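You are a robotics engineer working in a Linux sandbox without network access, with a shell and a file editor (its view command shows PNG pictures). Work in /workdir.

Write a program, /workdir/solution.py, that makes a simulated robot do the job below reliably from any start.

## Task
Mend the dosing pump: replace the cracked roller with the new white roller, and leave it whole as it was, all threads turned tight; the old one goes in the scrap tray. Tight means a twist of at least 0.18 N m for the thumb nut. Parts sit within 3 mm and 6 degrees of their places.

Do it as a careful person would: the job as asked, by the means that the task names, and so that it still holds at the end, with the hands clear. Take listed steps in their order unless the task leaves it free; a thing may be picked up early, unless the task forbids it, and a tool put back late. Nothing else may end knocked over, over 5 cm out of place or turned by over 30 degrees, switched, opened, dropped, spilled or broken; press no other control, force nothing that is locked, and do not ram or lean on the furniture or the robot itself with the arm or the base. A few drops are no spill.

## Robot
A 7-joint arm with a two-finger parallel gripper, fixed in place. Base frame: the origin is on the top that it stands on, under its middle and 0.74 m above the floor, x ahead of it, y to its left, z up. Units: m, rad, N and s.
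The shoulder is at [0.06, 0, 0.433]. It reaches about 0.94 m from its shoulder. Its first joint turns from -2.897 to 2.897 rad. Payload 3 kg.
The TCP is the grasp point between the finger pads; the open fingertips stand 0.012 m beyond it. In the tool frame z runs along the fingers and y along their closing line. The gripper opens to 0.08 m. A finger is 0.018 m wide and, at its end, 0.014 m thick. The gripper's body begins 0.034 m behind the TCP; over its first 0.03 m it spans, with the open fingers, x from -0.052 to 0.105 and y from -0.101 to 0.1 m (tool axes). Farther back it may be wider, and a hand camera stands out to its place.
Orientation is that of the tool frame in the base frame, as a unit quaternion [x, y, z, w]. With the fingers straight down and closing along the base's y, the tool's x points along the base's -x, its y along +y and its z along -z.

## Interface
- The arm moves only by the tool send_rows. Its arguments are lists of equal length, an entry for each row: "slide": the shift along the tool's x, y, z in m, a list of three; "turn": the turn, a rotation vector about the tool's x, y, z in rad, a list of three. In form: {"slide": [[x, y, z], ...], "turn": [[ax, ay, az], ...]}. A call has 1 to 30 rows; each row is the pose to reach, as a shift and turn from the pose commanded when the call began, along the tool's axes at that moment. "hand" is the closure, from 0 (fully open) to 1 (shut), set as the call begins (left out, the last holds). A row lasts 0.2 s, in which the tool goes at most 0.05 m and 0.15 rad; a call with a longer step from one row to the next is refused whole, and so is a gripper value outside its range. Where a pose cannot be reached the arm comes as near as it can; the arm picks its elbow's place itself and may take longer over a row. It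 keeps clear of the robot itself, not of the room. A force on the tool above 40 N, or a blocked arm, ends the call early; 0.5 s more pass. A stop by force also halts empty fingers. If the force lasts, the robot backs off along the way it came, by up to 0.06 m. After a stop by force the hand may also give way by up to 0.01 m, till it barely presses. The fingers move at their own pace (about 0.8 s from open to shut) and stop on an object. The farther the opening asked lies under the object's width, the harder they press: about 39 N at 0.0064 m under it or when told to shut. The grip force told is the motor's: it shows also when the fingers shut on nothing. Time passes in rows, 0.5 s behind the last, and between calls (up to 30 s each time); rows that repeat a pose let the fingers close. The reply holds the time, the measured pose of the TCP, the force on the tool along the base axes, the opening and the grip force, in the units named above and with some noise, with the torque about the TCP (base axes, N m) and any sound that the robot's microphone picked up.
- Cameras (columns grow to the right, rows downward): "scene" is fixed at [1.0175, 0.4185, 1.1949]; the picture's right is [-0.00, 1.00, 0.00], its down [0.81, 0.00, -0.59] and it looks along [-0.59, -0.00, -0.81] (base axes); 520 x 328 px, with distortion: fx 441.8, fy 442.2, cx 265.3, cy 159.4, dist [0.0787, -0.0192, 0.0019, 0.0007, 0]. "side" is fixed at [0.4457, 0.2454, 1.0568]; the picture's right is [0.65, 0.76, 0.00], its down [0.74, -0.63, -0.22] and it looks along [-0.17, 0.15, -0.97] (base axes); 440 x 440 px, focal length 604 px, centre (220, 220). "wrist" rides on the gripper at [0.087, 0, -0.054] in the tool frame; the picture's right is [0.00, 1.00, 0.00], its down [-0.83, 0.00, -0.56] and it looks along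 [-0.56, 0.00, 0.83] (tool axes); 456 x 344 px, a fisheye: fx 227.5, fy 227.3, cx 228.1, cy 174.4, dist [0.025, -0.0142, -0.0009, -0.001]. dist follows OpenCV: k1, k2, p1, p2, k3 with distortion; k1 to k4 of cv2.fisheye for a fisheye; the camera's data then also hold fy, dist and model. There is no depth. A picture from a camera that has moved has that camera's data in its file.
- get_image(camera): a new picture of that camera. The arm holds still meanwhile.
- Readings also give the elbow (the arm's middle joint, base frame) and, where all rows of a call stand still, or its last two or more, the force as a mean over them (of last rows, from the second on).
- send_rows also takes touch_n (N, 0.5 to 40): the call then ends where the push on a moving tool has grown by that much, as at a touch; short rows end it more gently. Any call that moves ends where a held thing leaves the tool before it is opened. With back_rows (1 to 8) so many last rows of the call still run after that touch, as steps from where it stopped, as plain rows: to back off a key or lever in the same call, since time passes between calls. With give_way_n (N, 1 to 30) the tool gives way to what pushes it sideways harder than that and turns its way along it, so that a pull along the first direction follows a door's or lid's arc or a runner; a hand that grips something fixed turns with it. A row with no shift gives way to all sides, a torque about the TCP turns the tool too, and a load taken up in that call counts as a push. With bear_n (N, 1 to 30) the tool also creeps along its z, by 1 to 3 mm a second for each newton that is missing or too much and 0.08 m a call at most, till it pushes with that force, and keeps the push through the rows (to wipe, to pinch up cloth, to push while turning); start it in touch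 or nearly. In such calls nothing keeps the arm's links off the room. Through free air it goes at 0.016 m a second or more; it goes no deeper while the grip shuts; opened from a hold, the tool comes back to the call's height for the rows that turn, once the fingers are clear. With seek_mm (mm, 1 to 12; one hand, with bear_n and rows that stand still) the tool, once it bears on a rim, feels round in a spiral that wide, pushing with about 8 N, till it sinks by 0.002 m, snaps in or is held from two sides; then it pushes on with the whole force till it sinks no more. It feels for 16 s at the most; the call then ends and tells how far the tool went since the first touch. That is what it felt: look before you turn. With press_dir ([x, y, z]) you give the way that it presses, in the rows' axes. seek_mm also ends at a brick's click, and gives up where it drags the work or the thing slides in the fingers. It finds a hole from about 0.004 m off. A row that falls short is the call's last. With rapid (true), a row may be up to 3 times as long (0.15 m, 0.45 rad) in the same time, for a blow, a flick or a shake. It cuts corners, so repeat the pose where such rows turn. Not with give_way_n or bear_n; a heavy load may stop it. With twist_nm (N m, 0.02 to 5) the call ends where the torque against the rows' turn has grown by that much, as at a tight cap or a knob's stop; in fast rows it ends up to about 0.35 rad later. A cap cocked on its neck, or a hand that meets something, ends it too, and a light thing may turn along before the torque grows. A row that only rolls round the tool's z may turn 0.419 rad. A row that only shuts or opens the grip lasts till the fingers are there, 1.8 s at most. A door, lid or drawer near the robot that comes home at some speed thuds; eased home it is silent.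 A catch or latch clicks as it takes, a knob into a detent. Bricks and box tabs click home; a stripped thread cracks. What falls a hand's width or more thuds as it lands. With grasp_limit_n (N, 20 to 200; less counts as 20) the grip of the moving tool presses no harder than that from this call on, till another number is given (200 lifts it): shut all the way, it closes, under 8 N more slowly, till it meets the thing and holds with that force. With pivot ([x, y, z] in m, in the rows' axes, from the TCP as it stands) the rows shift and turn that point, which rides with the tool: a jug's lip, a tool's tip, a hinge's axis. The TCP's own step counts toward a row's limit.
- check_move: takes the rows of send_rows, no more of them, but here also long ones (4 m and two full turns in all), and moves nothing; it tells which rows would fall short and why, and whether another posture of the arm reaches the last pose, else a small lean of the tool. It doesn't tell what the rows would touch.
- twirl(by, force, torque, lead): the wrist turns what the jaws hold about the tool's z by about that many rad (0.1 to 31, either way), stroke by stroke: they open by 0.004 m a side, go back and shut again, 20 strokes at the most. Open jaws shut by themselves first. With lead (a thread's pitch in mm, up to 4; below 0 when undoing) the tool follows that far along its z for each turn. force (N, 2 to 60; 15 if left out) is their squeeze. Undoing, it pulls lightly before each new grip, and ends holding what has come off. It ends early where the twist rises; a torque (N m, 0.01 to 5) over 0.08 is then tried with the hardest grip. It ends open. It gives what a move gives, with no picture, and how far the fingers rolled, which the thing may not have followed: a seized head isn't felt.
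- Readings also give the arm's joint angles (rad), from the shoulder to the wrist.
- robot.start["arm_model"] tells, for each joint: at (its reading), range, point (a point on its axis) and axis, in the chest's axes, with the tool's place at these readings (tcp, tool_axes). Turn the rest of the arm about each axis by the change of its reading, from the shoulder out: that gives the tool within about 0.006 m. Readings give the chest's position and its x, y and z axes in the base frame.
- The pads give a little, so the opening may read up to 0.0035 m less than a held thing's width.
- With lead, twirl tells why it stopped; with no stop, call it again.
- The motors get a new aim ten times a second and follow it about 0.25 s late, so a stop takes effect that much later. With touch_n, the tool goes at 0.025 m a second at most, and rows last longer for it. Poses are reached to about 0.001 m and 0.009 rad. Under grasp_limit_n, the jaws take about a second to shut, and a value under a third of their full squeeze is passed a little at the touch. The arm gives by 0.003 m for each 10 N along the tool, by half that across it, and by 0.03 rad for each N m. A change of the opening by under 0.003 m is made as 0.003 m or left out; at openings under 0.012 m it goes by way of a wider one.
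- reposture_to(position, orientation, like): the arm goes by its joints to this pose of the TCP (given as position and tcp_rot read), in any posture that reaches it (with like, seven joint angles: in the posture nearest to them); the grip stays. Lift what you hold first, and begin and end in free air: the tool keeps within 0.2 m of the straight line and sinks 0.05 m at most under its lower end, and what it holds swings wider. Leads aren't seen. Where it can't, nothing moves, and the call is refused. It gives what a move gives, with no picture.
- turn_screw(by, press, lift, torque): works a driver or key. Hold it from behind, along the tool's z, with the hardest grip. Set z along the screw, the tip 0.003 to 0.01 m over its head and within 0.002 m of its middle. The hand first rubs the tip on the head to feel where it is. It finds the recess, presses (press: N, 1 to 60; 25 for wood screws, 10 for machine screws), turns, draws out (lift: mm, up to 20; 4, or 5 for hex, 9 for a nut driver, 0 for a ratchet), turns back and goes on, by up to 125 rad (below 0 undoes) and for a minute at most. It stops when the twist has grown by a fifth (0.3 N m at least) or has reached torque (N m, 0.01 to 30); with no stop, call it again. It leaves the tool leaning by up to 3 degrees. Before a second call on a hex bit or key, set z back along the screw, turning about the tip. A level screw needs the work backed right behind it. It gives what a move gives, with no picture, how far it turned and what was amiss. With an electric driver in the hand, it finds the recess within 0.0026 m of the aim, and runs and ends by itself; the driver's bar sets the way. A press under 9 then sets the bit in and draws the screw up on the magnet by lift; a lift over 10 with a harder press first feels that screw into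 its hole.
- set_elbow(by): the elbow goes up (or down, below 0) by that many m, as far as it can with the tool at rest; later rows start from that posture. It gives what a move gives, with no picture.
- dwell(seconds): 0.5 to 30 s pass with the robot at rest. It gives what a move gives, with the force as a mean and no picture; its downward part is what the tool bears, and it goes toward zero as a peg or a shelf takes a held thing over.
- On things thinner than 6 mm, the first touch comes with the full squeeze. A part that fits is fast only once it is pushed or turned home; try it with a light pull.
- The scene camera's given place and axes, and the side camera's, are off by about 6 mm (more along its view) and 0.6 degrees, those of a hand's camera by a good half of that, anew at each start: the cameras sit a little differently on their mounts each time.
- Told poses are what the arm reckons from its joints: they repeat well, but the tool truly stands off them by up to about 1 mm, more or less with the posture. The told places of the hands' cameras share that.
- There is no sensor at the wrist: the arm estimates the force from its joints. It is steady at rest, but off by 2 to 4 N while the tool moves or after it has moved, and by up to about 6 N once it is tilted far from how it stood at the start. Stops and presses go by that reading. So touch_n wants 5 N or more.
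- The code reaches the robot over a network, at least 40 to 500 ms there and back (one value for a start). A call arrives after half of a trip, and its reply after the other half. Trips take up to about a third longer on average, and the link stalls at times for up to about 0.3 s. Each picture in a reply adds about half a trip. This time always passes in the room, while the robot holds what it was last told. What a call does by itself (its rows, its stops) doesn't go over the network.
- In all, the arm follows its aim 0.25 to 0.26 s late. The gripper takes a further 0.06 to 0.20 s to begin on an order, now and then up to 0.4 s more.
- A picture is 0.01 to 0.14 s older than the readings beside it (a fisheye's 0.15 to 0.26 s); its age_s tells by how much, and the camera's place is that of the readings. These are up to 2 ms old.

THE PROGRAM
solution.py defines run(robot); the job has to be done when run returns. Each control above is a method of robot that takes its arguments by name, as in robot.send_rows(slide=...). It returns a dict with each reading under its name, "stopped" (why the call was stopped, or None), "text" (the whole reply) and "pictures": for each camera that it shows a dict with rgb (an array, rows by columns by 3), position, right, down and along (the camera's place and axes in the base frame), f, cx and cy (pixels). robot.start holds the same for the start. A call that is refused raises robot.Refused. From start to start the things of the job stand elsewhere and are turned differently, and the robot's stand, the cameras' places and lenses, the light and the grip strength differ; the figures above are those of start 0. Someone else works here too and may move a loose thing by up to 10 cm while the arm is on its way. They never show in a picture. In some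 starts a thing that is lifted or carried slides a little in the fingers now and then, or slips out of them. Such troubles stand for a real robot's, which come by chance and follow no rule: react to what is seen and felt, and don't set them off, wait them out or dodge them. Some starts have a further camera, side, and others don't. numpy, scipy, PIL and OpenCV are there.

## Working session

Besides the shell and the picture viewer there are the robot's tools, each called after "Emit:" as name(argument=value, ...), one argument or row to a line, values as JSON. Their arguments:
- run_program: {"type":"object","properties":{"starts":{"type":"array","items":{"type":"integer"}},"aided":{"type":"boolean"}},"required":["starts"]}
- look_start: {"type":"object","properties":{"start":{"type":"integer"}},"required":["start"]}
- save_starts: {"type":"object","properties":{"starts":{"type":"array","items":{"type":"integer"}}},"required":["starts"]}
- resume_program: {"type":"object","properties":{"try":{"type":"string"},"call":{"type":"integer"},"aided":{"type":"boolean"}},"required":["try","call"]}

Start 0 reads:
t: 0.0
position: [0.4676, 0.1671, 0.3814]
tcp_rot: [0.0, 1.0, 0.0, 0.0]
ft_force: [0.0, 0.1, 0.0]
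torque: [0.0, 0.01, 0.0]
grip_width: 0.0801
grasp_force: 0.0
joint angles: [0.354, -0.258, 0.035, 2.492, 0.01, 0.909, 0.38]
elbow: [0.0581, 0.002, 0.7601]
chest position: [-0.0, -0.0001, 0.4331]
chest axes: [[1.0, -0.0002, 0.0], [0.0002, 1.0, 0.0], [0.0, 0.0, 1.0]]
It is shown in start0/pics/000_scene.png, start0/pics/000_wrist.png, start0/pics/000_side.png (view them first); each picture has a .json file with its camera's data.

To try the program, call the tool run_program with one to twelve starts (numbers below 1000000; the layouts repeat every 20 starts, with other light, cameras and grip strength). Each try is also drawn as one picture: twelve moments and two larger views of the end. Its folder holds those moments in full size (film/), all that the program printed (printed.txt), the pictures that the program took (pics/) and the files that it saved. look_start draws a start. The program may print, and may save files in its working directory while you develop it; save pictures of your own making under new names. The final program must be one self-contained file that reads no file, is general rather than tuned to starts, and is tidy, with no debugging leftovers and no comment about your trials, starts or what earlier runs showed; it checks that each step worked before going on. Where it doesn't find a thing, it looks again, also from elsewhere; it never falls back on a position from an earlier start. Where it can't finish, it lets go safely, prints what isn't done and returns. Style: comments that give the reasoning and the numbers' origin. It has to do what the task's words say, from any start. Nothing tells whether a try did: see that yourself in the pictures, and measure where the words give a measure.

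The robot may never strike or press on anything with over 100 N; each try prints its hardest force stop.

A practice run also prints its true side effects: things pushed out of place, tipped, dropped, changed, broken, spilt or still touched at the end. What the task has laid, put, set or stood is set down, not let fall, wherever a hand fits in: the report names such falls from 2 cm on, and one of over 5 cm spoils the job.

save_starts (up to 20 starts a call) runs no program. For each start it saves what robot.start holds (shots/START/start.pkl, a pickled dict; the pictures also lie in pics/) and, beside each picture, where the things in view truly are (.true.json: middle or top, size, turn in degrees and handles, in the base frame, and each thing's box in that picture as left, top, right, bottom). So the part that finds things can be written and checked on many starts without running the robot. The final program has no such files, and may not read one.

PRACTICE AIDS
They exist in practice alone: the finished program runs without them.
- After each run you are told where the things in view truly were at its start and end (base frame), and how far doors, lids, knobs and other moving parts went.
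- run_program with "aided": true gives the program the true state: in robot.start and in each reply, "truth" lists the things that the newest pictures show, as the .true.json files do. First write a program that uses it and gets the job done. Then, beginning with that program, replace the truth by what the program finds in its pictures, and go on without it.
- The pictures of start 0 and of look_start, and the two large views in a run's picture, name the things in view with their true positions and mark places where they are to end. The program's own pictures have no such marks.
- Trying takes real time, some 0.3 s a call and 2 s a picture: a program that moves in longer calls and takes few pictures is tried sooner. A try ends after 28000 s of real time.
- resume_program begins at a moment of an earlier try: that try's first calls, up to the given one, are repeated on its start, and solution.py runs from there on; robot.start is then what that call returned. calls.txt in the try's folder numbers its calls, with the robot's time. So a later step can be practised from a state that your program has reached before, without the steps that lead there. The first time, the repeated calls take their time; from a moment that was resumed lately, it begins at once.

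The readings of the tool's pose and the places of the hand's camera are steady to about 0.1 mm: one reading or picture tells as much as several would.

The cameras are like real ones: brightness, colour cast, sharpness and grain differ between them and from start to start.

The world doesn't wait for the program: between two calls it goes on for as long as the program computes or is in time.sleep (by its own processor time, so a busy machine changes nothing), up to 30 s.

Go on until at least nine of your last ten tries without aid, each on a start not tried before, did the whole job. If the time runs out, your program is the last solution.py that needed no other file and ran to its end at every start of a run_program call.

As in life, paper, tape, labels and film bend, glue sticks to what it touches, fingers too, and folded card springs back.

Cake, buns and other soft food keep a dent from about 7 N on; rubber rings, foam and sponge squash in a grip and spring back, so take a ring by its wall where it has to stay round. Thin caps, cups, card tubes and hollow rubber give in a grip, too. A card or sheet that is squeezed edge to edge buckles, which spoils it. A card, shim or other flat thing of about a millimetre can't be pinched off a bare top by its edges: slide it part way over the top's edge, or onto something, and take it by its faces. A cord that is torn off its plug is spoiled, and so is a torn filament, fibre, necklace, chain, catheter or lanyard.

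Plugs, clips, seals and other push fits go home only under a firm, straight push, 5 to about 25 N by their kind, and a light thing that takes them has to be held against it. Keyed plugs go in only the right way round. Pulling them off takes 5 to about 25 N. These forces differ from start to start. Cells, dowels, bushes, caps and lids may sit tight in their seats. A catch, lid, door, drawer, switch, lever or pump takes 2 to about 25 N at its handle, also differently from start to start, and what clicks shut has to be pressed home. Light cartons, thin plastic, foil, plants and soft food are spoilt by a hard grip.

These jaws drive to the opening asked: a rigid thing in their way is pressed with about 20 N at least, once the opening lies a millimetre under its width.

```bash
cd /workdir; ls -laR . | head -50; for f in start0/pics/*.json; do echo $f; cat $f; echo; done; nproc; free -g
```

```text
.:
total 16
drwxr-xr-x  4 agent agent 4096 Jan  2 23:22 .
drwxr-xr-x 22 root  root  4096 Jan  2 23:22 ..
drwxr-xr-x  2 agent agent 4096 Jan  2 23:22 pics
drwxr-xr-x  3 agent agent 4096 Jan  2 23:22 start0

./pics:
total 8
drwxr-xr-x 2 agent agent 4096 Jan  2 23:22 .
drwxr-xr-x 4 agent agent 4096 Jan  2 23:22 ..

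./start0:
total 12
drwxr-xr-x 3 agent agent 4096 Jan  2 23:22 .
drwxr-xr-x 4 agent agent 4096 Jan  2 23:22 ..
drwxr-xr-x 2 agent agent 4096 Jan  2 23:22 pics

./start0/pics:
total 728
drwxr-xr-x 2 agent agent   4096 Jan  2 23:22 .
drwxr-xr-x 3 agent agent   4096 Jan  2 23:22 ..
-rw-r--r-- 1 agent agent    273 Jan  1  1970 000_scene.json
-rw-r--r-- 1 agent agent 228551 Jan  1  1970 000_scene.png
-rw-r--r-- 1 agent agent    197 Jan  1  1970 000_side.json
-rw-r--r-- 1 agent agent 268030 Jan  1  1970 000_side.png
-rw-r--r-- 1 agent agent    271 Jan  1  1970 000_wrist.json
-rw-r--r-- 1 agent agent 223192 Jan  1  1970 000_wrist.png
start0/pics/000_scene.json
{"position": [1.0175, 0.4185, 1.1949], "right": [-0.0028, 1.0, 0.0], "down": [0.8054, 0.0022, -0.5927], "along": [-0.5927, -0.0016, -0.8054], "f": 441.8, "cx": 265.3, "cy": 159.4, "fy": 442.2, "dist": [0.0787, -0.0192, 0.0019, 0.0007, 0], "model": "radial", "age_s": 0.097}
start0/pics/000_side.json
{"position": [0.4457, 0.2454, 1.0568], "right": [0.6509, 0.7592, 0.0], "down": [0.7397, -0.6342, -0.2249], "along": [-0.1707, 0.1464, -0.9744], "f": 604.4, "cx": 220.0, "cy": 220.0, "age_s": 0.117}
start0/pics/000_wrist.json
{"position": [0.3819, 0.1669, 0.4354], "right": [0.0004, 1.0, 0.0009], "down": [0.8267, -0.0008, 0.5626], "along": [0.5626, 0.0005, -0.8267], "f": 227.5, "cx": 228.1, "cy": 174.4, "fy": 227.3, "dist": [0.025, -0.0142, -0.0009, -0.001], "model": "fisheye", "age_s": 0.201}
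2
               total        used        free      shared  buff/cache   available
Mem:               3           0           3           0           0           3
Swap:              0           0           0
```

View /workdir/start0/pics/000_scene.png

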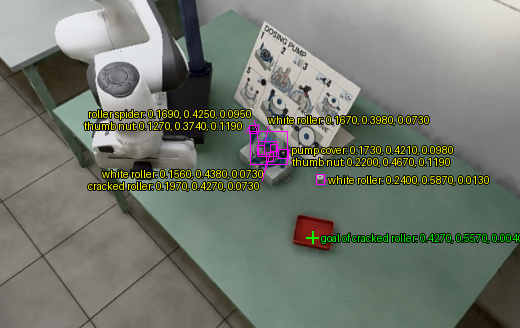

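View /workdir/start0/pics/000_wrist.png

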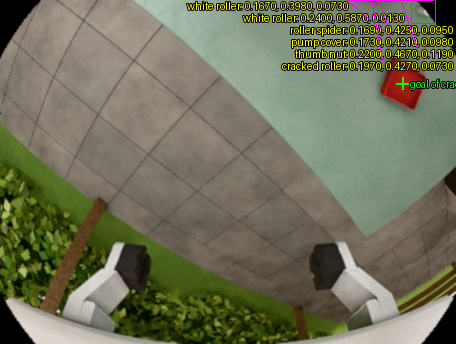

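View /workdir/start0/pics/000_side.png

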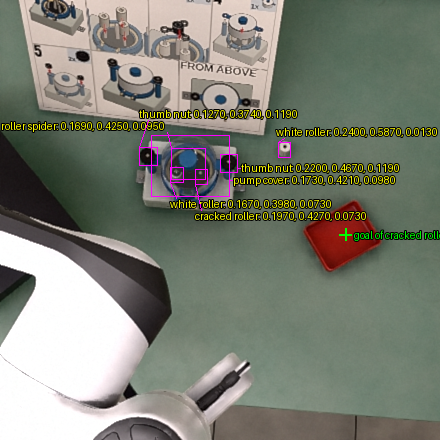

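Emit:
save_starts(
  starts=[0,1,2,3,4,5,6,7,8,9,10,11,12,13,14,15,16,17,18,19],
)

```text
shots/0: start.pkl, pics/000_scene.true.json, pics/000_wrist.true.json, pics/000_side.true.json
shots/1: start.pkl, pics/000_scene.true.json, pics/000_wrist.true.json, pics/000_side.true.json
shots/2: start.pkl, pics/000_scene.true.json, pics/000_wrist.true.json, pics/000_side.true.json
shots/3: start.pkl, pics/000_scene.true.json, pics/000_wrist.true.json, pics/000_side.true.json
shots/4: start.pkl, pics/000_scene.true.json, pics/000_wrist.true.json, pics/000_side.true.json
shots/5: start.pkl, pics/000_scene.true.json, pics/000_wrist.true.json, pics/000_side.true.json
shots/6: start.pkl, pics/000_scene.true.json, pics/000_wrist.true.json, pics/000_side.true.json
shots/7: start.pkl, pics/000_scene.true.json, pics/000_wrist.true.json, pics/000_side.true.json
shots/8: start.pkl, pics/000_scene.true.json, pics/000_wrist.true.json, pics/000_side.true.json
shots/9: start.pkl, pics/000_scene.true.json, pics/000_wrist.true.json, pics/000_side.true.json
shots/10: start.pkl, pics/000_scene.true.json, pics/000_wrist.true.json, pics/000_side.true.json
shots/11: start.pkl, pics/000_scene.true.json, pics/000_wrist.true.json, pics/000_side.true.json
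shots/12: start.pkl, pics/000_scene.true.json, pics/000_wrist.true.json, pics/000_side.true.json
shots/13: start.pkl, pics/000_scene.true.json, pics/000_wrist.true.json, pics/000_side.true.json
shots/14: start.pkl, pics/000_scene.true.json, pics/000_wrist.true.json, pics/000_side.true.json
shots/15: start.pkl, pics/000_scene.true.json, pics/000_wrist.true.json, pics/000_side.true.json
shots/16: start.pkl, pics/000_scene.true.json, pics/000_wrist.true.json, pics/000_side.true.json
shots/17: start.pkl, pics/000_scene.true.json, pics/000_wrist.true.json, pics/000_side.true.json
shots/18: start.pkl, pics/000_scene.true.json, pics/000_wrist.true.json, pics/000_side.true.json
shots/19: start.pkl, pics/000_scene.true.json, pics/000_wrist.true.json, pics/000_side.true.json
```

```bash
cd /workdir; ls -R shots/0 shots/1; cat shots/0/pics/000_scene.true.json; python -c "
import pickle,numpy as np
d=pickle.load(open('shots/0/start.pkl','rb'))
for k,v in d.items():
    if k=='pictures':
        for c,p in v.items(): print(c,{a:(b if a!='rgb' else b.shape) for a,b in p.items()})
    else: print(k,v)
"; python -V; pip list 2>/dev/null
```

```text
shots/0:
pics
start.pkl

shots/0/pics:
000_scene.json
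000_scene.png
000_scene.true.json
000_side.json
000_side.png
000_side.true.json
000_wrist.json
000_wrist.png
000_wrist.true.json

shots/1:
pics
start.pkl

shots/1/pics:
000_scene.json
000_scene.png
000_scene.true.json
000_side.json
000_side.png
000_side.true.json
000_wrist.json
000_wrist.png
000_wrist.true.json
{"time_s": 0.0, "things": [{"name": "white roller", "centre": [0.156, 0.438, 0.073], "size": [0.02, 0.02, 0.026], "yaw": 45.0, "tilt": 0, "foot_top_z": [0.06, 0.086], "box": [270, 144, 277, 151]}, {"name": "white roller", "centre": [0.167, 0.398, 0.073], "size": [0.02, 0.02, 0.026], "yaw": 45.0, "tilt": 0, "foot_top_z": [0.06, 0.086], "box": [257, 145, 264, 154]}, {"name": "white roller", "centre": [0.24, 0.587, 0.013], "size": [0.02, 0.02, 0.026], "yaw": 134.0, "tilt": 0, "foot_top_z": [0.0, 0.026], "box": [316, 174, 324, 184]}, {"name": "roller spider", "centre": [0.169, 0.425, 0.095], "size": [0.057, 0.052, 0.018], "yaw": 45.0, "tilt": 0, "foot_top_z": [0.086, 0.104], "box": [258, 141, 276, 156]}, {"name": "pump cover", "centre": [0.173, 0.421, 0.098], "size": [0.154, 0.094, 0.058], "yaw": 45.0, "tilt": 0, "foot_top_z": [0.069, 0.127], "box": [250, 131, 287, 164]}, {"name": "thumb nut", "centre": [0.127, 0.374, 0.119], "size": [0.027, 0.027, 0.016], "yaw": 45.0, "tilt": 0, "foot_top_z": [0.111, 0.127], "box": [249, 125, 258, 133]}, {"name": "thumb nut", "centre": [0.22, 0.467, 0.119], "size": [0.027, 0.027, 0.016], "yaw": 45.0, "tilt": 0, "foot_top_z": [0.111, 0.127], "box": [278, 149, 288, 158]}, {"name": "cracked roller", "centre": [0.197, 0.427, 0.073], "size": [0.02, 0.02, 0.026], "yaw": 45.0, "tilt": 0, "foot_top_z": [0.06, 0.086], "box": [266, 152, 273, 161]}, {"name": "scrap tray", "top": [0.427, 0.557, 0.004], "size": [0.098, 0.078], "yaw": -102.0}]}stopped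 None
text t: 0.0
position: [0.4676, 0.1671, 0.3814]
tcp_rot: [0.0, 1.0, 0.0, 0.0]
ft_force: [0.0, 0.1, 0.0]
torque: [0.0, 0.01, 0.0]
grip_width: 0.0801
grasp_force: 0.0
joint angles: [0.354, -0.258, 0.035, 2.492, 0.01, 0.909, 0.38]
elbow: [0.0581, 0.002, 0.7601]
chest position: [-0.0, -0.0001, 0.4331]
chest axes: [[1.0, -0.0002, 0.0], [0.0002, 1.0, 0.0], [0.0, 0.0, 1.0]]
t 0.0
position [0.4676, 0.1671, 0.3814]
tcp_rot [0.0, 1.0, 0.0, 0.0]
ft_force [0.0, 0.1, 0.0]
torque [0.0, 0.01, 0.0]
grip_width 0.0801
grasp_force 0.0
joint angles [0.354, -0.258, 0.035, 2.492, 0.01, 0.909, 0.38]
elbow [0.0581, 0.002, 0.7601]
chest position [-0.0, -0.0001, 0.4331]
chest axes [[1.0, -0.0002, 0.0], [0.0002, 1.0, 0.0], [0.0, 0.0, 1.0]]
scene {'position': array([1.0175, 0.4185, 1.1949]), 'right': array([-0.0028,  1.    ,  0.    ]), 'down': array([ 0.8054,  0.0022, -0.5927]), 'along': array([-0.5927, -0.0016, -0.8054]), 'f': 441.8, 'cx': 265.3, 'cy': 159.4, 'fy': 442.2, 'dist': array([ 0.0787, -0.0192,  0.0019,  0.0007,  0.    ]), 'model': 'radial', 'age_s': 0.097, 'rgb': (328, 520, 3)}
wrist {'position': array([0.3819, 0.1669, 0.4354]), 'right': array([4.e-04, 1.e+00, 9.e-04]), 'down': array([ 8.267e-01, -8.000e-04,  5.626e-01]), 'along': array([ 5.626e-01,  5.000e-04, -8.267e-01]), 'f': 227.5, 'cx': 228.1, 'cy': 174.4, 'fy': 227.3, 'dist': array([ 0.025 , -0.0142, -0.0009, -0.001 ]), 'model': 'fisheye', 'age_s': 0.201, 'rgb': (344, 456, 3)}
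side {'position': array([0.4457, 0.2454, 1.0568]), 'right': array([0.6509, 0.7592, 0.    ]), 'down': array([ 0.7397, -0.6342, -0.2249]), 'along': array([-0.1707,  0.1464, -0.9744]), 'f': 604.4, 'cx': 220.0, 'cy': 220.0, 'age_s': 0.117, 'rgb': (440, 440, 3)}
arm_model {'at': [0.35413, -0.25831, 0.03438, 2.49146, 0.01134, 0.90844, 0.38031], 'range': [[-2.86234, 2.86234], [-1.72788, 1.72788], [-2.86234, 2.86234], [0.10472, 3.03687], [-2.86234, 2.86234], [-0.57596, 3.12414], [-3.64774, 2.07694]], 'point': [[0.06, 0.0, 0.0], [0.06, 0.0, 0.0], [-0.0157, -0.028, 0.3056], [0.0581, 0.0023, 0.3266], [0.386, 0.1344, 0.1554], [0.386, 0.1344, 0.1554], [0.4676, 0.1671, 0.0484]], 'axis': [[0.0, 0.0, 1.0], [-0.3468, 0.938, 0.0], [-0.2396, -0.0886, 0.9668], [-0.3777, 0.9259, -0.0088], [0.732, 0.2928, -0.6151], [-0.3713, 0.9285, 0.0001], [-0.0003, 0.0, -1.0]], 'slides': [False, False, False, False, False, False, False], 'tcp': [0.4676, 0.1671, -0.0516], 'tool_axes': [[-1.0, -0.0001, 0.0003], [-0.0001, 1.0, 0.0], [-0.0003, 0.0, -1.0]]}
Python 3.13.15
```

```bash
cd /workdir; python -c "
import json,pickle,numpy as np, cv2, scipy
print(cv2.__version__, scipy.__version__, np.__version__)
for s in range(20):
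    d=pickle.load(open(f'shots/{s}/start.pkl','rb'))
    print('==',s,d['position'],d['tcp_rot'],d['chest position'],d['joint angles'],list(d['pictures']), d['pictures']['scene']['position'])
    seen={}
    for c in ['scene','side','wrist']:
        for t in json.load(open(f'shots/{s}/pics/000_{c}.true.json'))['things']:
            seen[(t['name'],tuple(t.get('centre',t.get('top'))))]=t
    for t in seen.values():
        print('  ',t['name'],t.get('centre',t.get('top')),t['size'],t['yaw'],t.get('foot_top_z'))
"
```

```text
4.12.0 1.16.1 2.3.5
== 0 [0.4676, 0.1671, 0.3814] [0.0, 1.0, 0.0, 0.0] [-0.0, -0.0001, 0.4331] [0.354, -0.258, 0.035, 2.492, 0.01, 0.909, 0.38] ['scene', 'wrist', 'side'] [1.0175 0.4185 1.1949]
   white roller [0.156, 0.438, 0.073] [0.02, 0.02, 0.026] 45.0 [0.06, 0.086]
   white roller [0.167, 0.398, 0.073] [0.02, 0.02, 0.026] 45.0 [0.06, 0.086]
   white roller [0.24, 0.587, 0.013] [0.02, 0.02, 0.026] 134.0 [0.0, 0.026]
   roller spider [0.169, 0.425, 0.095] [0.057, 0.052, 0.018] 45.0 [0.086, 0.104]
   pump cover [0.173, 0.421, 0.098] [0.154, 0.094, 0.058] 45.0 [0.069, 0.127]
   thumb nut [0.127, 0.374, 0.119] [0.027, 0.027, 0.016] 45.0 [0.111, 0.127]
   thumb nut [0.22, 0.467, 0.119] [0.027, 0.027, 0.016] 45.0 [0.111, 0.127]
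   cracked roller [0.197, 0.427, 0.073] [0.02, 0.02, 0.026] 45.0 [0.06, 0.086]
   scrap tray [0.427, 0.557, 0.004] [0.098, 0.078] -102.0 None
== 1 [0.0204, 0.4029, 0.3504] [0.0, 1.0, 0.001, -0.001] [0.0001, -0.0003, 0.433] [1.073, -0.382, 0.604, 2.632, 0.29, 0.848, 1.449] ['scene', 'wrist', 'side'] [0.8726 0.5228 0.8252]
   white roller [0.262, 0.544, 0.073] [0.02, 0.02, 0.026] 45.0 [0.06, 0.086]
   white roller [0.273, 0.504, 0.073] [0.02, 0.02, 0.026] 45.0 [0.06, 0.086]
   white roller [0.411, 0.491, 0.013] [0.02, 0.02, 0.026] -153.0 [0.0, 0.026]
   roller spider [0.275, 0.531, 0.095] [0.057, 0.052, 0.018] 45.0 [0.086, 0.104]
   pump cover [0.279, 0.527, 0.098] [0.154, 0.094, 0.058] 45.0 [0.069, 0.127]
   thumb nut [0.233, 0.48, 0.119] [0.027, 0.027, 0.016] 45.0 [0.111, 0.127]
   thumb nut [0.326, 0.573, 0.119] [0.027, 0.027, 0.016] 45.0 [0.111, 0.127]
   cracked roller [0.302, 0.533, 0.073] [0.02, 0.02, 0.026] 45.0 [0.06, 0.086]
   scrap tray [0.391, 0.707, 0.004] [0.098, 0.078] -43.0 None
   pump leaflet [0.047, 0.726, 0.133] [0.42, 0.193, 0.265] 42.0 [0.0, 0.265]
== 2 [0.2008, 0.3742, 0.3338] [0.0, 1.0, 0.0, 0.0] [-0.0, -0.0001, 0.433] [1.192, -0.3, 0.021, 2.672, 0.009, 0.77, 1.206] ['scene', 'wrist', 'side'] [0.9059 0.526  0.7279]
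   white roller [0.227, 0.438, 0.073] [0.02, 0.02, 0.026] 45.0 [0.06, 0.086]
   white roller [0.238, 0.397, 0.073] [0.02, 0.02, 0.026] 45.0 [0.06, 0.086]
   white roller [0.327, 0.552, 0.013] [0.02, 0.02, 0.026] -158.0 [0.0, 0.026]
   roller spider [0.24, 0.425, 0.095] [0.057, 0.052, 0.018] 45.0 [0.086, 0.104]
   pump cover [0.244, 0.421, 0.098] [0.154, 0.094, 0.058] 45.0 [0.069, 0.127]
   thumb nut [0.197, 0.374, 0.119] [0.027, 0.027, 0.016] 45.0 [0.111, 0.127]
   thumb nut [0.291, 0.467, 0.119] [0.027, 0.027, 0.016] 45.0 [0.111, 0.127]
   cracked roller [0.267, 0.427, 0.073] [0.02, 0.02, 0.026] 45.0 [0.06, 0.086]
   scrap tray [0.423, 0.377, 0.004] [0.098, 0.078] 2.0 None
   pump leaflet [0.023, 0.472, 0.133] [0.42, 0.193, 0.265] 40.0 [0.0, 0.265]
   scrap tray [0.423, 0.377, 0.011] [0.11, 0.09, 0.022] 2.0 [0.0, 0.022]
== 3 [0.052, 0.4399, 0.4122] [0.0, 1.0, 0.0, 0.0] [-0.0, -0.0001, 0.433] [1.061, -0.346, 0.504, 2.445, 0.194, 1.009, 1.436] ['scene', 'wrist', 'side'] [0.779  0.6463 0.8334]
   white roller [0.156, 0.579, 0.073] [0.02, 0.02, 0.026] 45.0 [0.06, 0.086]
   white roller [0.167, 0.539, 0.073] [0.02, 0.02, 0.026] 45.0 [0.06, 0.086]
   white roller [0.272, 0.744, 0.013] [0.02, 0.02, 0.026] 174.0 [0.0, 0.026]
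   roller spider [0.169, 0.566, 0.095] [0.057, 0.052, 0.018] 45.0 [0.086, 0.104]
   pump cover [0.173, 0.562, 0.098] [0.154, 0.094, 0.058] 45.0 [0.069, 0.127]
   thumb nut [0.127, 0.515, 0.119] [0.027, 0.027, 0.016] 45.0 [0.111, 0.127]
   thumb nut [0.22, 0.609, 0.119] [0.027, 0.027, 0.016] 45.0 [0.111, 0.127]
   cracked roller [0.197, 0.568, 0.073] [0.02, 0.02, 0.026] 45.0 [0.06, 0.086]
   scrap tray [0.412, 0.65, 0.004] [0.098, 0.078] -15.0 None
   pump leaflet [-0.074, 0.648, 0.133] [0.42, 0.193, 0.265] 56.0 [0.0, 0.265]
== 4 [-0.0712, 0.4187, 0.3216] [0.0, 1.0, 0.0, 0.0] [-0.0, -0.0, 0.433] [1.051, -0.23, 0.836, 2.559, 0.25, 0.756, 1.689] ['scene', 'wrist', 'side'] [0.9206 0.5346 0.7901]
   white roller [0.156, 0.438, 0.073] [0.02, 0.02, 0.026] 45.0 [0.06, 0.086]
   white roller [0.167, 0.398, 0.073] [0.02, 0.02, 0.026] 45.0 [0.06, 0.086]
   white roller [0.115, 0.532, 0.013] [0.02, 0.02, 0.026] -166.0 [0.0, 0.026]
   roller spider [0.169, 0.425, 0.095] [0.057, 0.052, 0.018] 45.0 [0.086, 0.104]
   pump cover [0.173, 0.421, 0.098] [0.154, 0.094, 0.058] 45.0 [0.069, 0.127]
   thumb nut [0.127, 0.374, 0.119] [0.027, 0.027, 0.016] 45.0 [0.111, 0.127]
   thumb nut [0.22, 0.467, 0.119] [0.027, 0.027, 0.016] 45.0 [0.111, 0.127]
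   cracked roller [0.197, 0.427, 0.073] [0.02, 0.02, 0.026] 45.0 [0.06, 0.086]
   scrap tray [0.434, 0.646, 0.004] [0.098, 0.078] -175.0 None
   pump leaflet [-0.088, 0.601, 0.133] [0.42, 0.193, 0.265] 41.0 [0.0, 0.265]
== 5 [0.0467, 0.427, 0.362] [0.0, 1.0, 0.0, 0.0] [-0.0001, 0.0, 0.433] [1.075, -0.309, 0.525, 2.553, 0.201, 0.867, 1.449] ['scene', 'wrist', 'side'] [0.6933 0.5291 0.8383]
   white roller [0.121, 0.402, 0.073] [0.02, 0.02, 0.026] 45.0 [0.06, 0.086]
   white roller [0.132, 0.362, 0.073] [0.02, 0.02, 0.026] 45.0 [0.06, 0.086]
   white roller [0.185, 0.532, 0.013] [0.02, 0.02, 0.026] 35.0 [0.0, 0.026]
   roller spider [0.134, 0.39, 0.095] [0.057, 0.052, 0.018] 45.0 [0.086, 0.104]
   pump cover [0.138, 0.385, 0.098] [0.154, 0.094, 0.058] 45.0 [0.069, 0.127]
   thumb nut [0.091, 0.339, 0.119] [0.027, 0.027, 0.016] 45.0 [0.111, 0.127]
   thumb nut [0.185, 0.432, 0.119] [0.027, 0.027, 0.016] 45.0 [0.111, 0.127]
   cracked roller [0.161, 0.392, 0.073] [0.02, 0.02, 0.026] 45.0 [0.06, 0.086]
   scrap tray [0.33, 0.443, 0.004] [0.098, 0.078] 130.0 None
   pump leaflet [-0.011, 0.594, 0.133] [0.42, 0.193, 0.265] 53.0 [0.0, 0.265]
== 6 [-0.0944, 0.3994, 0.3373] [0.0, 1.0, 0.0, 0.0] [0.0, -0.0001, 0.4328] [1.51, -0.241, 0.436, 2.58, 0.143, 0.787, 1.833] ['scene', 'wrist', 'side'] [0.8403 0.8271 0.6327]
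   white roller [0.156, 0.438, 0.073] [0.02, 0.02, 0.026] 45.0 [0.06, 0.086]
   white roller [0.167, 0.398, 0.073] [0.02, 0.02, 0.026] 45.0 [0.06, 0.086]
   white roller [0.359, 0.416, 0.013] [0.02, 0.02, 0.026] 175.0 [0.0, 0.026]
   roller spider [0.169, 0.425, 0.095] [0.057, 0.052, 0.018] 45.0 [0.086, 0.104]
   pump cover [0.173, 0.421, 0.098] [0.154, 0.094, 0.058] 45.0 [0.069, 0.127]
   thumb nut [0.127, 0.374, 0.119] [0.027, 0.027, 0.016] 45.0 [0.111, 0.127]
   thumb nut [0.22, 0.467, 0.119] [0.027, 0.027, 0.016] 45.0 [0.111, 0.127]
   cracked roller [0.197, 0.427, 0.073] [0.02, 0.02, 0.026] 45.0 [0.06, 0.086]
   scrap tray [0.351, 0.597, 0.004] [0.098, 0.078] -99.0 None
   pump leaflet [-0.068, 0.595, 0.133] [0.42, 0.193, 0.265] 56.0 [0.0, 0.265]
== 7 [0.1309, 0.5402, 0.3364] [0.0, 1.0, 0.0, 0.0] [0.0001, -0.0, 0.4333] [1.438, 0.108, 0.003, 2.194, 0.0, 0.84, 1.44] ['scene', 'wrist', 'side'] [0.2848 0.0077 0.8764]
   white roller [0.298, 0.508, 0.073] [0.02, 0.02, 0.026] 45.0 [0.06, 0.086]
   white roller [0.308, 0.468, 0.073] [0.02, 0.02, 0.026] 45.0 [0.06, 0.086]
   white roller [0.476, 0.548, 0.013] [0.02, 0.02, 0.026] -166.0 [0.0, 0.026]
   roller spider [0.31, 0.496, 0.095] [0.057, 0.052, 0.018] 45.0 [0.086, 0.104]
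   pump cover [0.315, 0.491, 0.098] [0.154, 0.094, 0.058] 45.0 [0.069, 0.127]
   thumb nut [0.268, 0.445, 0.119] [0.027, 0.027, 0.016] 45.0 [0.111, 0.127]
   thumb nut [0.361, 0.538, 0.119] [0.027, 0.027, 0.016] 45.0 [0.111, 0.127]
   cracked roller [0.338, 0.498, 0.073] [0.02, 0.02, 0.026] 45.0 [0.06, 0.086]
   scrap tray [0.509, 0.691, 0.004] [0.098, 0.078] -115.0 None
   pump leaflet [0.138, 0.578, 0.133] [0.42, 0.193, 0.265] 38.0 [0.0, 0.265]
== 8 [0.2606, 0.4094, 0.3394] [-0.001, 1.0, 0.001, 0.001] [0.0001, -0.0001, 0.4331] [1.084, -0.143, 0.033, 2.494, 0.005, 0.791, 1.11] ['scene', 'wrist', 'side'] [0.9203 0.3339 0.8301]
   white roller [0.262, 0.473, 0.073] [0.02, 0.02, 0.026] 45.0 [0.06, 0.086]
   white roller [0.273, 0.433, 0.073] [0.02, 0.02, 0.026] 45.0 [0.06, 0.086]
   white roller [0.247, 0.556, 0.013] [0.02, 0.02, 0.026] -83.0 [0.0, 0.026]
   roller spider [0.275, 0.46, 0.095] [0.057, 0.052, 0.018] 45.0 [0.086, 0.104]
   pump cover [0.279, 0.456, 0.098] [0.154, 0.094, 0.058] 45.0 [0.069, 0.127]
   thumb nut [0.233, 0.409, 0.119] [0.027, 0.027, 0.016] 45.0 [0.111, 0.127]
   thumb nut [0.326, 0.503, 0.119] [0.027, 0.027, 0.016] 45.0 [0.111, 0.127]
   cracked roller [0.303, 0.462, 0.073] [0.02, 0.02, 0.026] 45.0 [0.06, 0.086]
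   scrap tray [0.5, 0.638, 0.004] [0.098, 0.078] 8.0 None
   pump leaflet [0.047, 0.614, 0.133] [0.42, 0.193, 0.265] 30.0 [0.0, 0.265]
== 9 [0.3206, 0.3085, 0.3982] [0.0, 1.0, 0.0, 0.001] [0.0001, 0.0001, 0.4329] [0.846, -0.4, 0.023, 2.576, 0.009, 0.963, 0.862] ['scene', 'wrist', 'side'] [1.0195 0.4273 0.6984]
   white roller [0.227, 0.438, 0.073] [0.02, 0.02, 0.026] 45.0 [0.06, 0.086]
   white roller [0.238, 0.397, 0.073] [0.02, 0.02, 0.026] 45.0 [0.06, 0.086]
   white roller [0.193, 0.504, 0.013] [0.02, 0.02, 0.026] 111.0 [0.0, 0.026]
   roller spider [0.24, 0.425, 0.095] [0.057, 0.052, 0.018] 45.0 [0.086, 0.104]
   pump cover [0.244, 0.421, 0.098] [0.154, 0.094, 0.058] 45.0 [0.069, 0.127]
   thumb nut [0.197, 0.374, 0.119] [0.027, 0.027, 0.016] 45.0 [0.111, 0.127]
   thumb nut [0.291, 0.467, 0.119] [0.027, 0.027, 0.016] 45.0 [0.111, 0.127]
   cracked roller [0.267, 0.427, 0.073] [0.02, 0.02, 0.026] 45.0 [0.06, 0.086]
   scrap tray [0.485, 0.638, 0.004] [0.098, 0.078] 132.0 None
== 10 [0.4556, -0.1661, 0.348] [0.0, 1.0, 0.001, 0.0] [0.0, 0.0002, 0.4331] [0.216, -0.288, -0.618, 2.562, -0.225, 0.829, -0.229] ['scene', 'wrist', 'side'] [ 0.0546 -0.3547  0.736 ]
   white roller [0.57, 0.149, 0.073] [0.02, 0.02, 0.026] 0.0 [0.06, 0.086]
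   white roller [0.549, 0.113, 0.073] [0.02, 0.02, 0.026] 0.0 [0.06, 0.086]
   white roller [0.679, 0.044, 0.013] [0.02, 0.02, 0.026] -12.0 [0.0, 0.026]
   roller spider [0.57, 0.131, 0.095] [0.057, 0.052, 0.018] 0.0 [0.086, 0.104]
   pump cover [0.57, 0.125, 0.098] [0.154, 0.094, 0.058] 0.0 [0.069, 0.127]
   thumb nut [0.504, 0.125, 0.119] [0.027, 0.027, 0.016] 0.0 [0.111, 0.127]
   thumb nut [0.636, 0.125, 0.119] [0.027, 0.027, 0.016] 0.0 [0.111, 0.127]
   cracked roller [0.591, 0.113, 0.073] [0.02, 0.02, 0.026] 0.0 [0.06, 0.086]
   scrap tray [0.672, -0.066, 0.004] [0.098, 0.078] -171.0 None
   scrap tray [0.672, -0.066, 0.011] [0.11, 0.09, 0.022] -171.0 [0.0, 0.022]
== 11 [0.5074, -0.0697, 0.4098] [0.0, 1.0, 0.0, 0.0] [-0.0001, 0.0001, 0.4328] [-0.105, -0.258, -0.049, 2.412, -0.014, 0.988, -0.143] ['scene', 'wrist', 'side'] [-0.2542 -0.3131  1.0167]
   white roller [0.579, -0.227, 0.073] [0.02, 0.02, 0.026] -45.0 [0.06, 0.086]
   white roller [0.539, -0.238, 0.073] [0.02, 0.02, 0.026] -45.0 [0.06, 0.086]
   white roller [0.662, -0.322, 0.013] [0.02, 0.02, 0.026] 91.0 [0.0, 0.026]
   roller spider [0.567, -0.239, 0.095] [0.057, 0.052, 0.018] -45.0 [0.086, 0.104]
   pump cover [0.562, -0.244, 0.098] [0.154, 0.094, 0.058] -45.0 [0.069, 0.127]
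   thumb nut [0.516, -0.197, 0.119] [0.027, 0.027, 0.016] -45.0 [0.111, 0.127]
   thumb nut [0.609, -0.29, 0.119] [0.027, 0.027, 0.016] -45.0 [0.111, 0.127]
   cracked roller [0.568, -0.267, 0.073] [0.02, 0.02, 0.026] -45.0 [0.06, 0.086]
   scrap tray [0.767, -0.485, 0.004] [0.098, 0.078] -18.0 None
   pump leaflet [0.765, -0.127, 0.133] [0.42, 0.193, 0.265] -44.0 [0.0, 0.265]
== 12 [0.438, 0.3487, 0.333] [0.001, 1.0, 0.0, 0.0] [0.0, -0.0001, 0.4331] [0.735, 0.031, 0.01, 2.304, 0.0, 0.808, 0.749] ['scene', 'wrist', 'side'] [0.7408 0.7512 0.773 ]
   white roller [0.192, 0.473, 0.073] [0.02, 0.02, 0.026] 45.0 [0.06, 0.086]
   white roller [0.202, 0.433, 0.073] [0.02, 0.02, 0.026] 45.0 [0.06, 0.086]
   white roller [0.345, 0.537, 0.013] [0.02, 0.02, 0.026] -139.0 [0.0, 0.026]
   roller spider [0.204, 0.46, 0.095] [0.057, 0.052, 0.018] 45.0 [0.086, 0.104]
   pump cover [0.209, 0.456, 0.098] [0.154, 0.094, 0.058] 45.0 [0.069, 0.127]
   thumb nut [0.162, 0.409, 0.119] [0.027, 0.027, 0.016] 45.0 [0.111, 0.127]
   thumb nut [0.255, 0.503, 0.119] [0.027, 0.027, 0.016] 45.0 [0.111, 0.127]
   cracked roller [0.232, 0.462, 0.073] [0.02, 0.02, 0.026] 45.0 [0.06, 0.086]
   scrap tray [0.439, 0.395, 0.004] [0.098, 0.078] 139.0 None
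   scrap tray [0.439, 0.395, 0.011] [0.11, 0.09, 0.022] 139.0 [0.0, 0.022]
== 13 [0.0758, 0.3756, 0.3314] [0.001, 1.0, -0.001, 0.0] [-0.0001, -0.0001, 0.433] [1.302, -0.38, 0.239, 2.744, 0.127, 0.775, 1.435] ['scene', 'wrist', 'side'] [0.7588 0.4529 0.9145]
   white roller [0.121, 0.473, 0.073] [0.02, 0.02, 0.026] 45.0 [0.06, 0.086]
   white roller [0.132, 0.433, 0.073] [0.02, 0.02, 0.026] 45.0 [0.06, 0.086]
   white roller [0.3, 0.588, 0.013] [0.02, 0.02, 0.026] -67.0 [0.0, 0.026]
   roller spider [0.134, 0.46, 0.095] [0.057, 0.052, 0.018] 45.0 [0.086, 0.104]
   pump cover [0.138, 0.456, 0.098] [0.154, 0.094, 0.058] 45.0 [0.069, 0.127]
   thumb nut [0.091, 0.409, 0.119] [0.027, 0.027, 0.016] 45.0 [0.111, 0.127]
   thumb nut [0.185, 0.503, 0.119] [0.027, 0.027, 0.016] 45.0 [0.111, 0.127]
   cracked roller [0.161, 0.462, 0.073] [0.02, 0.02, 0.026] 45.0 [0.06, 0.086]
   scrap tray [0.32, 0.723, 0.004] [0.098, 0.078] 85.0 None
   pump leaflet [-0.075, 0.516, 0.133] [0.42, 0.193, 0.265] 41.0 [0.0, 0.265]
== 14 [0.5129, 0.2246, 0.3591] [0.0, 1.0, 0.0, 0.0] [-0.0001, 0.0, 0.4329] [0.436, -0.035, 0.024, 2.311, 0.002, 0.867, 0.459] ['scene', 'wrist', 'side'] [ 0.1366 -0.1412  0.6939]
   white roller [0.227, 0.508, 0.073] [0.02, 0.02, 0.026] 45.0 [0.06, 0.086]
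   white roller [0.238, 0.468, 0.073] [0.02, 0.02, 0.026] 45.0 [0.06, 0.086]
   white roller [0.203, 0.356, 0.013] [0.02, 0.02, 0.026] 150.0 [0.0, 0.026]
   roller spider [0.24, 0.496, 0.095] [0.057, 0.052, 0.018] 45.0 [0.086, 0.104]
   pump cover [0.244, 0.491, 0.098] [0.154, 0.094, 0.058] 45.0 [0.069, 0.127]
   thumb nut [0.197, 0.445, 0.119] [0.027, 0.027, 0.016] 45.0 [0.111, 0.127]
   thumb nut [0.291, 0.538, 0.119] [0.027, 0.027, 0.016] 45.0 [0.111, 0.127]
   cracked roller [0.267, 0.498, 0.073] [0.02, 0.02, 0.026] 45.0 [0.06, 0.086]
   scrap tray [0.45, 0.655, 0.004] [0.098, 0.078] -64.0 None
== 15 [0.432, 0.2205, 0.3953] [0.0, 1.0, 0.0, 0.0] [-0.0, 0.0001, 0.4331] [0.501, -0.304, 0.033, 2.496, 0.012, 0.949, 0.527] ['scene', 'wrist', 'side'] [ 1.072  -0.0515  0.7648]
   white roller [0.47, 0.299, 0.073] [0.02, 0.02, 0.026] 0.0 [0.06, 0.086]
   white roller [0.449, 0.263, 0.073] [0.02, 0.02, 0.026] 0.0 [0.06, 0.086]
   white roller [0.452, 0.359, 0.013] [0.02, 0.02, 0.026] -8.0 [0.0, 0.026]
   roller spider [0.47, 0.281, 0.095] [0.057, 0.052, 0.018] 0.0 [0.086, 0.104]
   pump cover [0.47, 0.275, 0.098] [0.154, 0.094, 0.058] 0.0 [0.069, 0.127]
   thumb nut [0.404, 0.275, 0.119] [0.027, 0.027, 0.016] 0.0 [0.111, 0.127]
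   thumb nut [0.536, 0.275, 0.119] [0.027, 0.027, 0.016] 0.0 [0.111, 0.127]
   cracked roller [0.491, 0.263, 0.073] [0.02, 0.02, 0.026] 0.0 [0.06, 0.086]
   scrap tray [0.522, 0.123, 0.004] [0.098, 0.078] 40.0 None
   scrap tray [0.522, 0.123, 0.011] [0.11, 0.09, 0.022] 40.0 [0.0, 0.022]
   pump leaflet [0.558, 0.492, 0.133] [0.42, 0.193, 0.265] -3.0 [0.0, 0.265]
== 16 [0.5048, 0.2412, 0.3093] [-0.001, 1.0, -0.001, 0.0] [0.0001, -0.0001, 0.433] [0.478, 0.051, 0.019, 2.351, -0.002, 0.742, 0.497] ['scene', 'wrist', 'side'] [0.9186 0.6007 0.7098]
   white roller [0.121, 0.473, 0.073] [0.02, 0.02, 0.026] 45.0 [0.06, 0.086]
   white roller [0.132, 0.433, 0.073] [0.02, 0.02, 0.026] 45.0 [0.06, 0.086]
   white roller [0.318, 0.585, 0.013] [0.02, 0.02, 0.026] -163.0 [0.0, 0.026]
   roller spider [0.134, 0.46, 0.095] [0.057, 0.052, 0.018] 45.0 [0.086, 0.104]
   pump cover [0.138, 0.456, 0.098] [0.154, 0.094, 0.058] 45.0 [0.069, 0.127]
   thumb nut [0.091, 0.409, 0.119] [0.027, 0.027, 0.016] 45.0 [0.111, 0.127]
   thumb nut [0.185, 0.503, 0.119] [0.027, 0.027, 0.016] 45.0 [0.111, 0.127]
   cracked roller [0.161, 0.462, 0.073] [0.02, 0.02, 0.026] 45.0 [0.06, 0.086]
   scrap tray [0.412, 0.519, 0.004] [0.098, 0.078] 58.0 None
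   scrap tray [0.412, 0.519, 0.011] [0.11, 0.09, 0.022] 58.0 [0.0, 0.022]
== 17 [0.3785, 0.1502, 0.4076] [0.0, 1.0, 0.0, 0.0] [-0.0001, -0.0, 0.433] [0.421, -0.592, 0.019, 2.702, 0.014, 1.03, 0.429] ['scene', 'wrist', 'side'] [ 1.0074 -0.0344  0.8157]
   white roller [0.52, 0.299, 0.073] [0.02, 0.02, 0.026] 0.0 [0.06, 0.086]
   white roller [0.499, 0.263, 0.073] [0.02, 0.02, 0.026] 0.0 [0.06, 0.086]
   white roller [0.37, 0.254, 0.013] [0.02, 0.02, 0.026] 73.0 [0.0, 0.026]
   roller spider [0.52, 0.281, 0.095] [0.057, 0.052, 0.018] 0.0 [0.086, 0.104]
   pump cover [0.52, 0.275, 0.098] [0.154, 0.094, 0.058] 0.0 [0.069, 0.127]
   thumb nut [0.454, 0.275, 0.119] [0.027, 0.027, 0.016] 0.0 [0.111, 0.127]
   thumb nut [0.586, 0.275, 0.119] [0.027, 0.027, 0.016] 0.0 [0.111, 0.127]
   cracked roller [0.541, 0.263, 0.073] [0.02, 0.02, 0.026] 0.0 [0.06, 0.086]
   scrap tray [0.67, 0.096, 0.004] [0.098, 0.078] -92.0 None
== 18 [0.3986, 0.2599, 0.3713] [0.0, 1.0, 0.0, 0.0] [-0.0002, 0.0001, 0.4329] [0.616, -0.286, 0.038, 2.546, 0.014, 0.88, 0.644] ['scene', 'wrist', 'side'] [0.8344 0.4603 0.7728]
   white roller [0.192, 0.473, 0.073] [0.02, 0.02, 0.026] 45.0 [0.06, 0.086]
   white roller [0.202, 0.433, 0.073] [0.02, 0.02, 0.026] 45.0 [0.06, 0.086]
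   white roller [0.104, 0.522, 0.013] [0.02, 0.02, 0.026] 69.0 [0.0, 0.026]
   roller spider [0.204, 0.46, 0.095] [0.057, 0.052, 0.018] 45.0 [0.086, 0.104]
   pump cover [0.209, 0.456, 0.098] [0.154, 0.094, 0.058] 45.0 [0.069, 0.127]
   thumb nut [0.162, 0.409, 0.119] [0.027, 0.027, 0.016] 45.0 [0.111, 0.127]
   thumb nut [0.255, 0.503, 0.119] [0.027, 0.027, 0.016] 45.0 [0.111, 0.127]
   cracked roller [0.232, 0.462, 0.073] [0.02, 0.02, 0.026] 45.0 [0.06, 0.086]
   scrap tray [0.315, 0.606, 0.004] [0.098, 0.078] -111.0 None
== 19 [0.3033, -0.3347, 0.3763] [0.001, 1.0, -0.001, 0.001] [0.0, -0.0001, 0.4329] [-0.944, -0.335, 0.002, 2.581, 0.002, 0.894, -0.942] ['scene', 'wrist', 'side'] [-0.0487 -0.1404  0.8576]
   white roller [0.402, -0.191, 0.073] [0.02, 0.02, 0.026] -45.0 [0.06, 0.086]
   white roller [0.362, -0.202, 0.073] [0.02, 0.02, 0.026] -45.0 [0.06, 0.086]
   white roller [0.368, -0.073, 0.013] [0.02, 0.02, 0.026] -116.0 [0.0, 0.026]
   roller spider [0.39, -0.204, 0.095] [0.057, 0.052, 0.018] -45.0 [0.086, 0.104]
   pump cover [0.385, -0.208, 0.098] [0.154, 0.094, 0.058] -45.0 [0.069, 0.127]
   thumb nut [0.339, -0.162, 0.119] [0.027, 0.027, 0.016] -45.0 [0.111, 0.127]
   thumb nut [0.432, -0.255, 0.119] [0.027, 0.027, 0.016] -45.0 [0.111, 0.127]
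   cracked roller [0.392, -0.232, 0.073] [0.02, 0.02, 0.026] -45.0 [0.06, 0.086]
   scrap tray [0.525, -0.37, 0.004] [0.098, 0.078] 129.0 None
   scrap tray [0.525, -0.37, 0.011] [0.11, 0.09, 0.022] 129.0 [0.0, 0.022]
```

```bash
cd /workdir; mkdir -p v; python -c "
import numpy as np, cv2
for k in range(2):
  ims=[cv2.imread(f'shots/{s}/pics/000_scene.png') for s in range(k*10,k*10+10)]
  print([i.shape for i in ims])
  ims=[cv2.resize(i,(520,328)) for i in ims]+[np.zeros((328,520,3),np.uint8)]*2
  cv2.imwrite(f'v/scene{k}.png',np.vstack([np.hstack(ims[i*3:i*3+3]) for i in range(4)]))
  ims=[cv2.imread(f'shots/{s}/pics/000_side.png') for s in range(k*10,k*10+10)]
  ims=[cv2.resize(i,(440,440)) for i in ims]+[np.zeros((440,440,3),np.uint8)]*2
  cv2.imwrite(f'v/side{k}.png',np.vstack([np.hstack(ims[i*4:i*4+4]) for i in range(3)]))
"
```

```text
[(328, 520, 3), (328, 520, 3), (328, 520, 3), (328, 520, 3), (328, 520, 3), (328, 520, 3), (328, 520, 3), (328, 520, 3), (328, 520, 3), (328, 520, 3)]
[(328, 520, 3), (328, 520, 3), (328, 520, 3), (328, 520, 3), (328, 520, 3), (328, 520, 3), (328, 520, 3), (328, 520, 3), (328, 520, 3), (328, 520, 3)]
```

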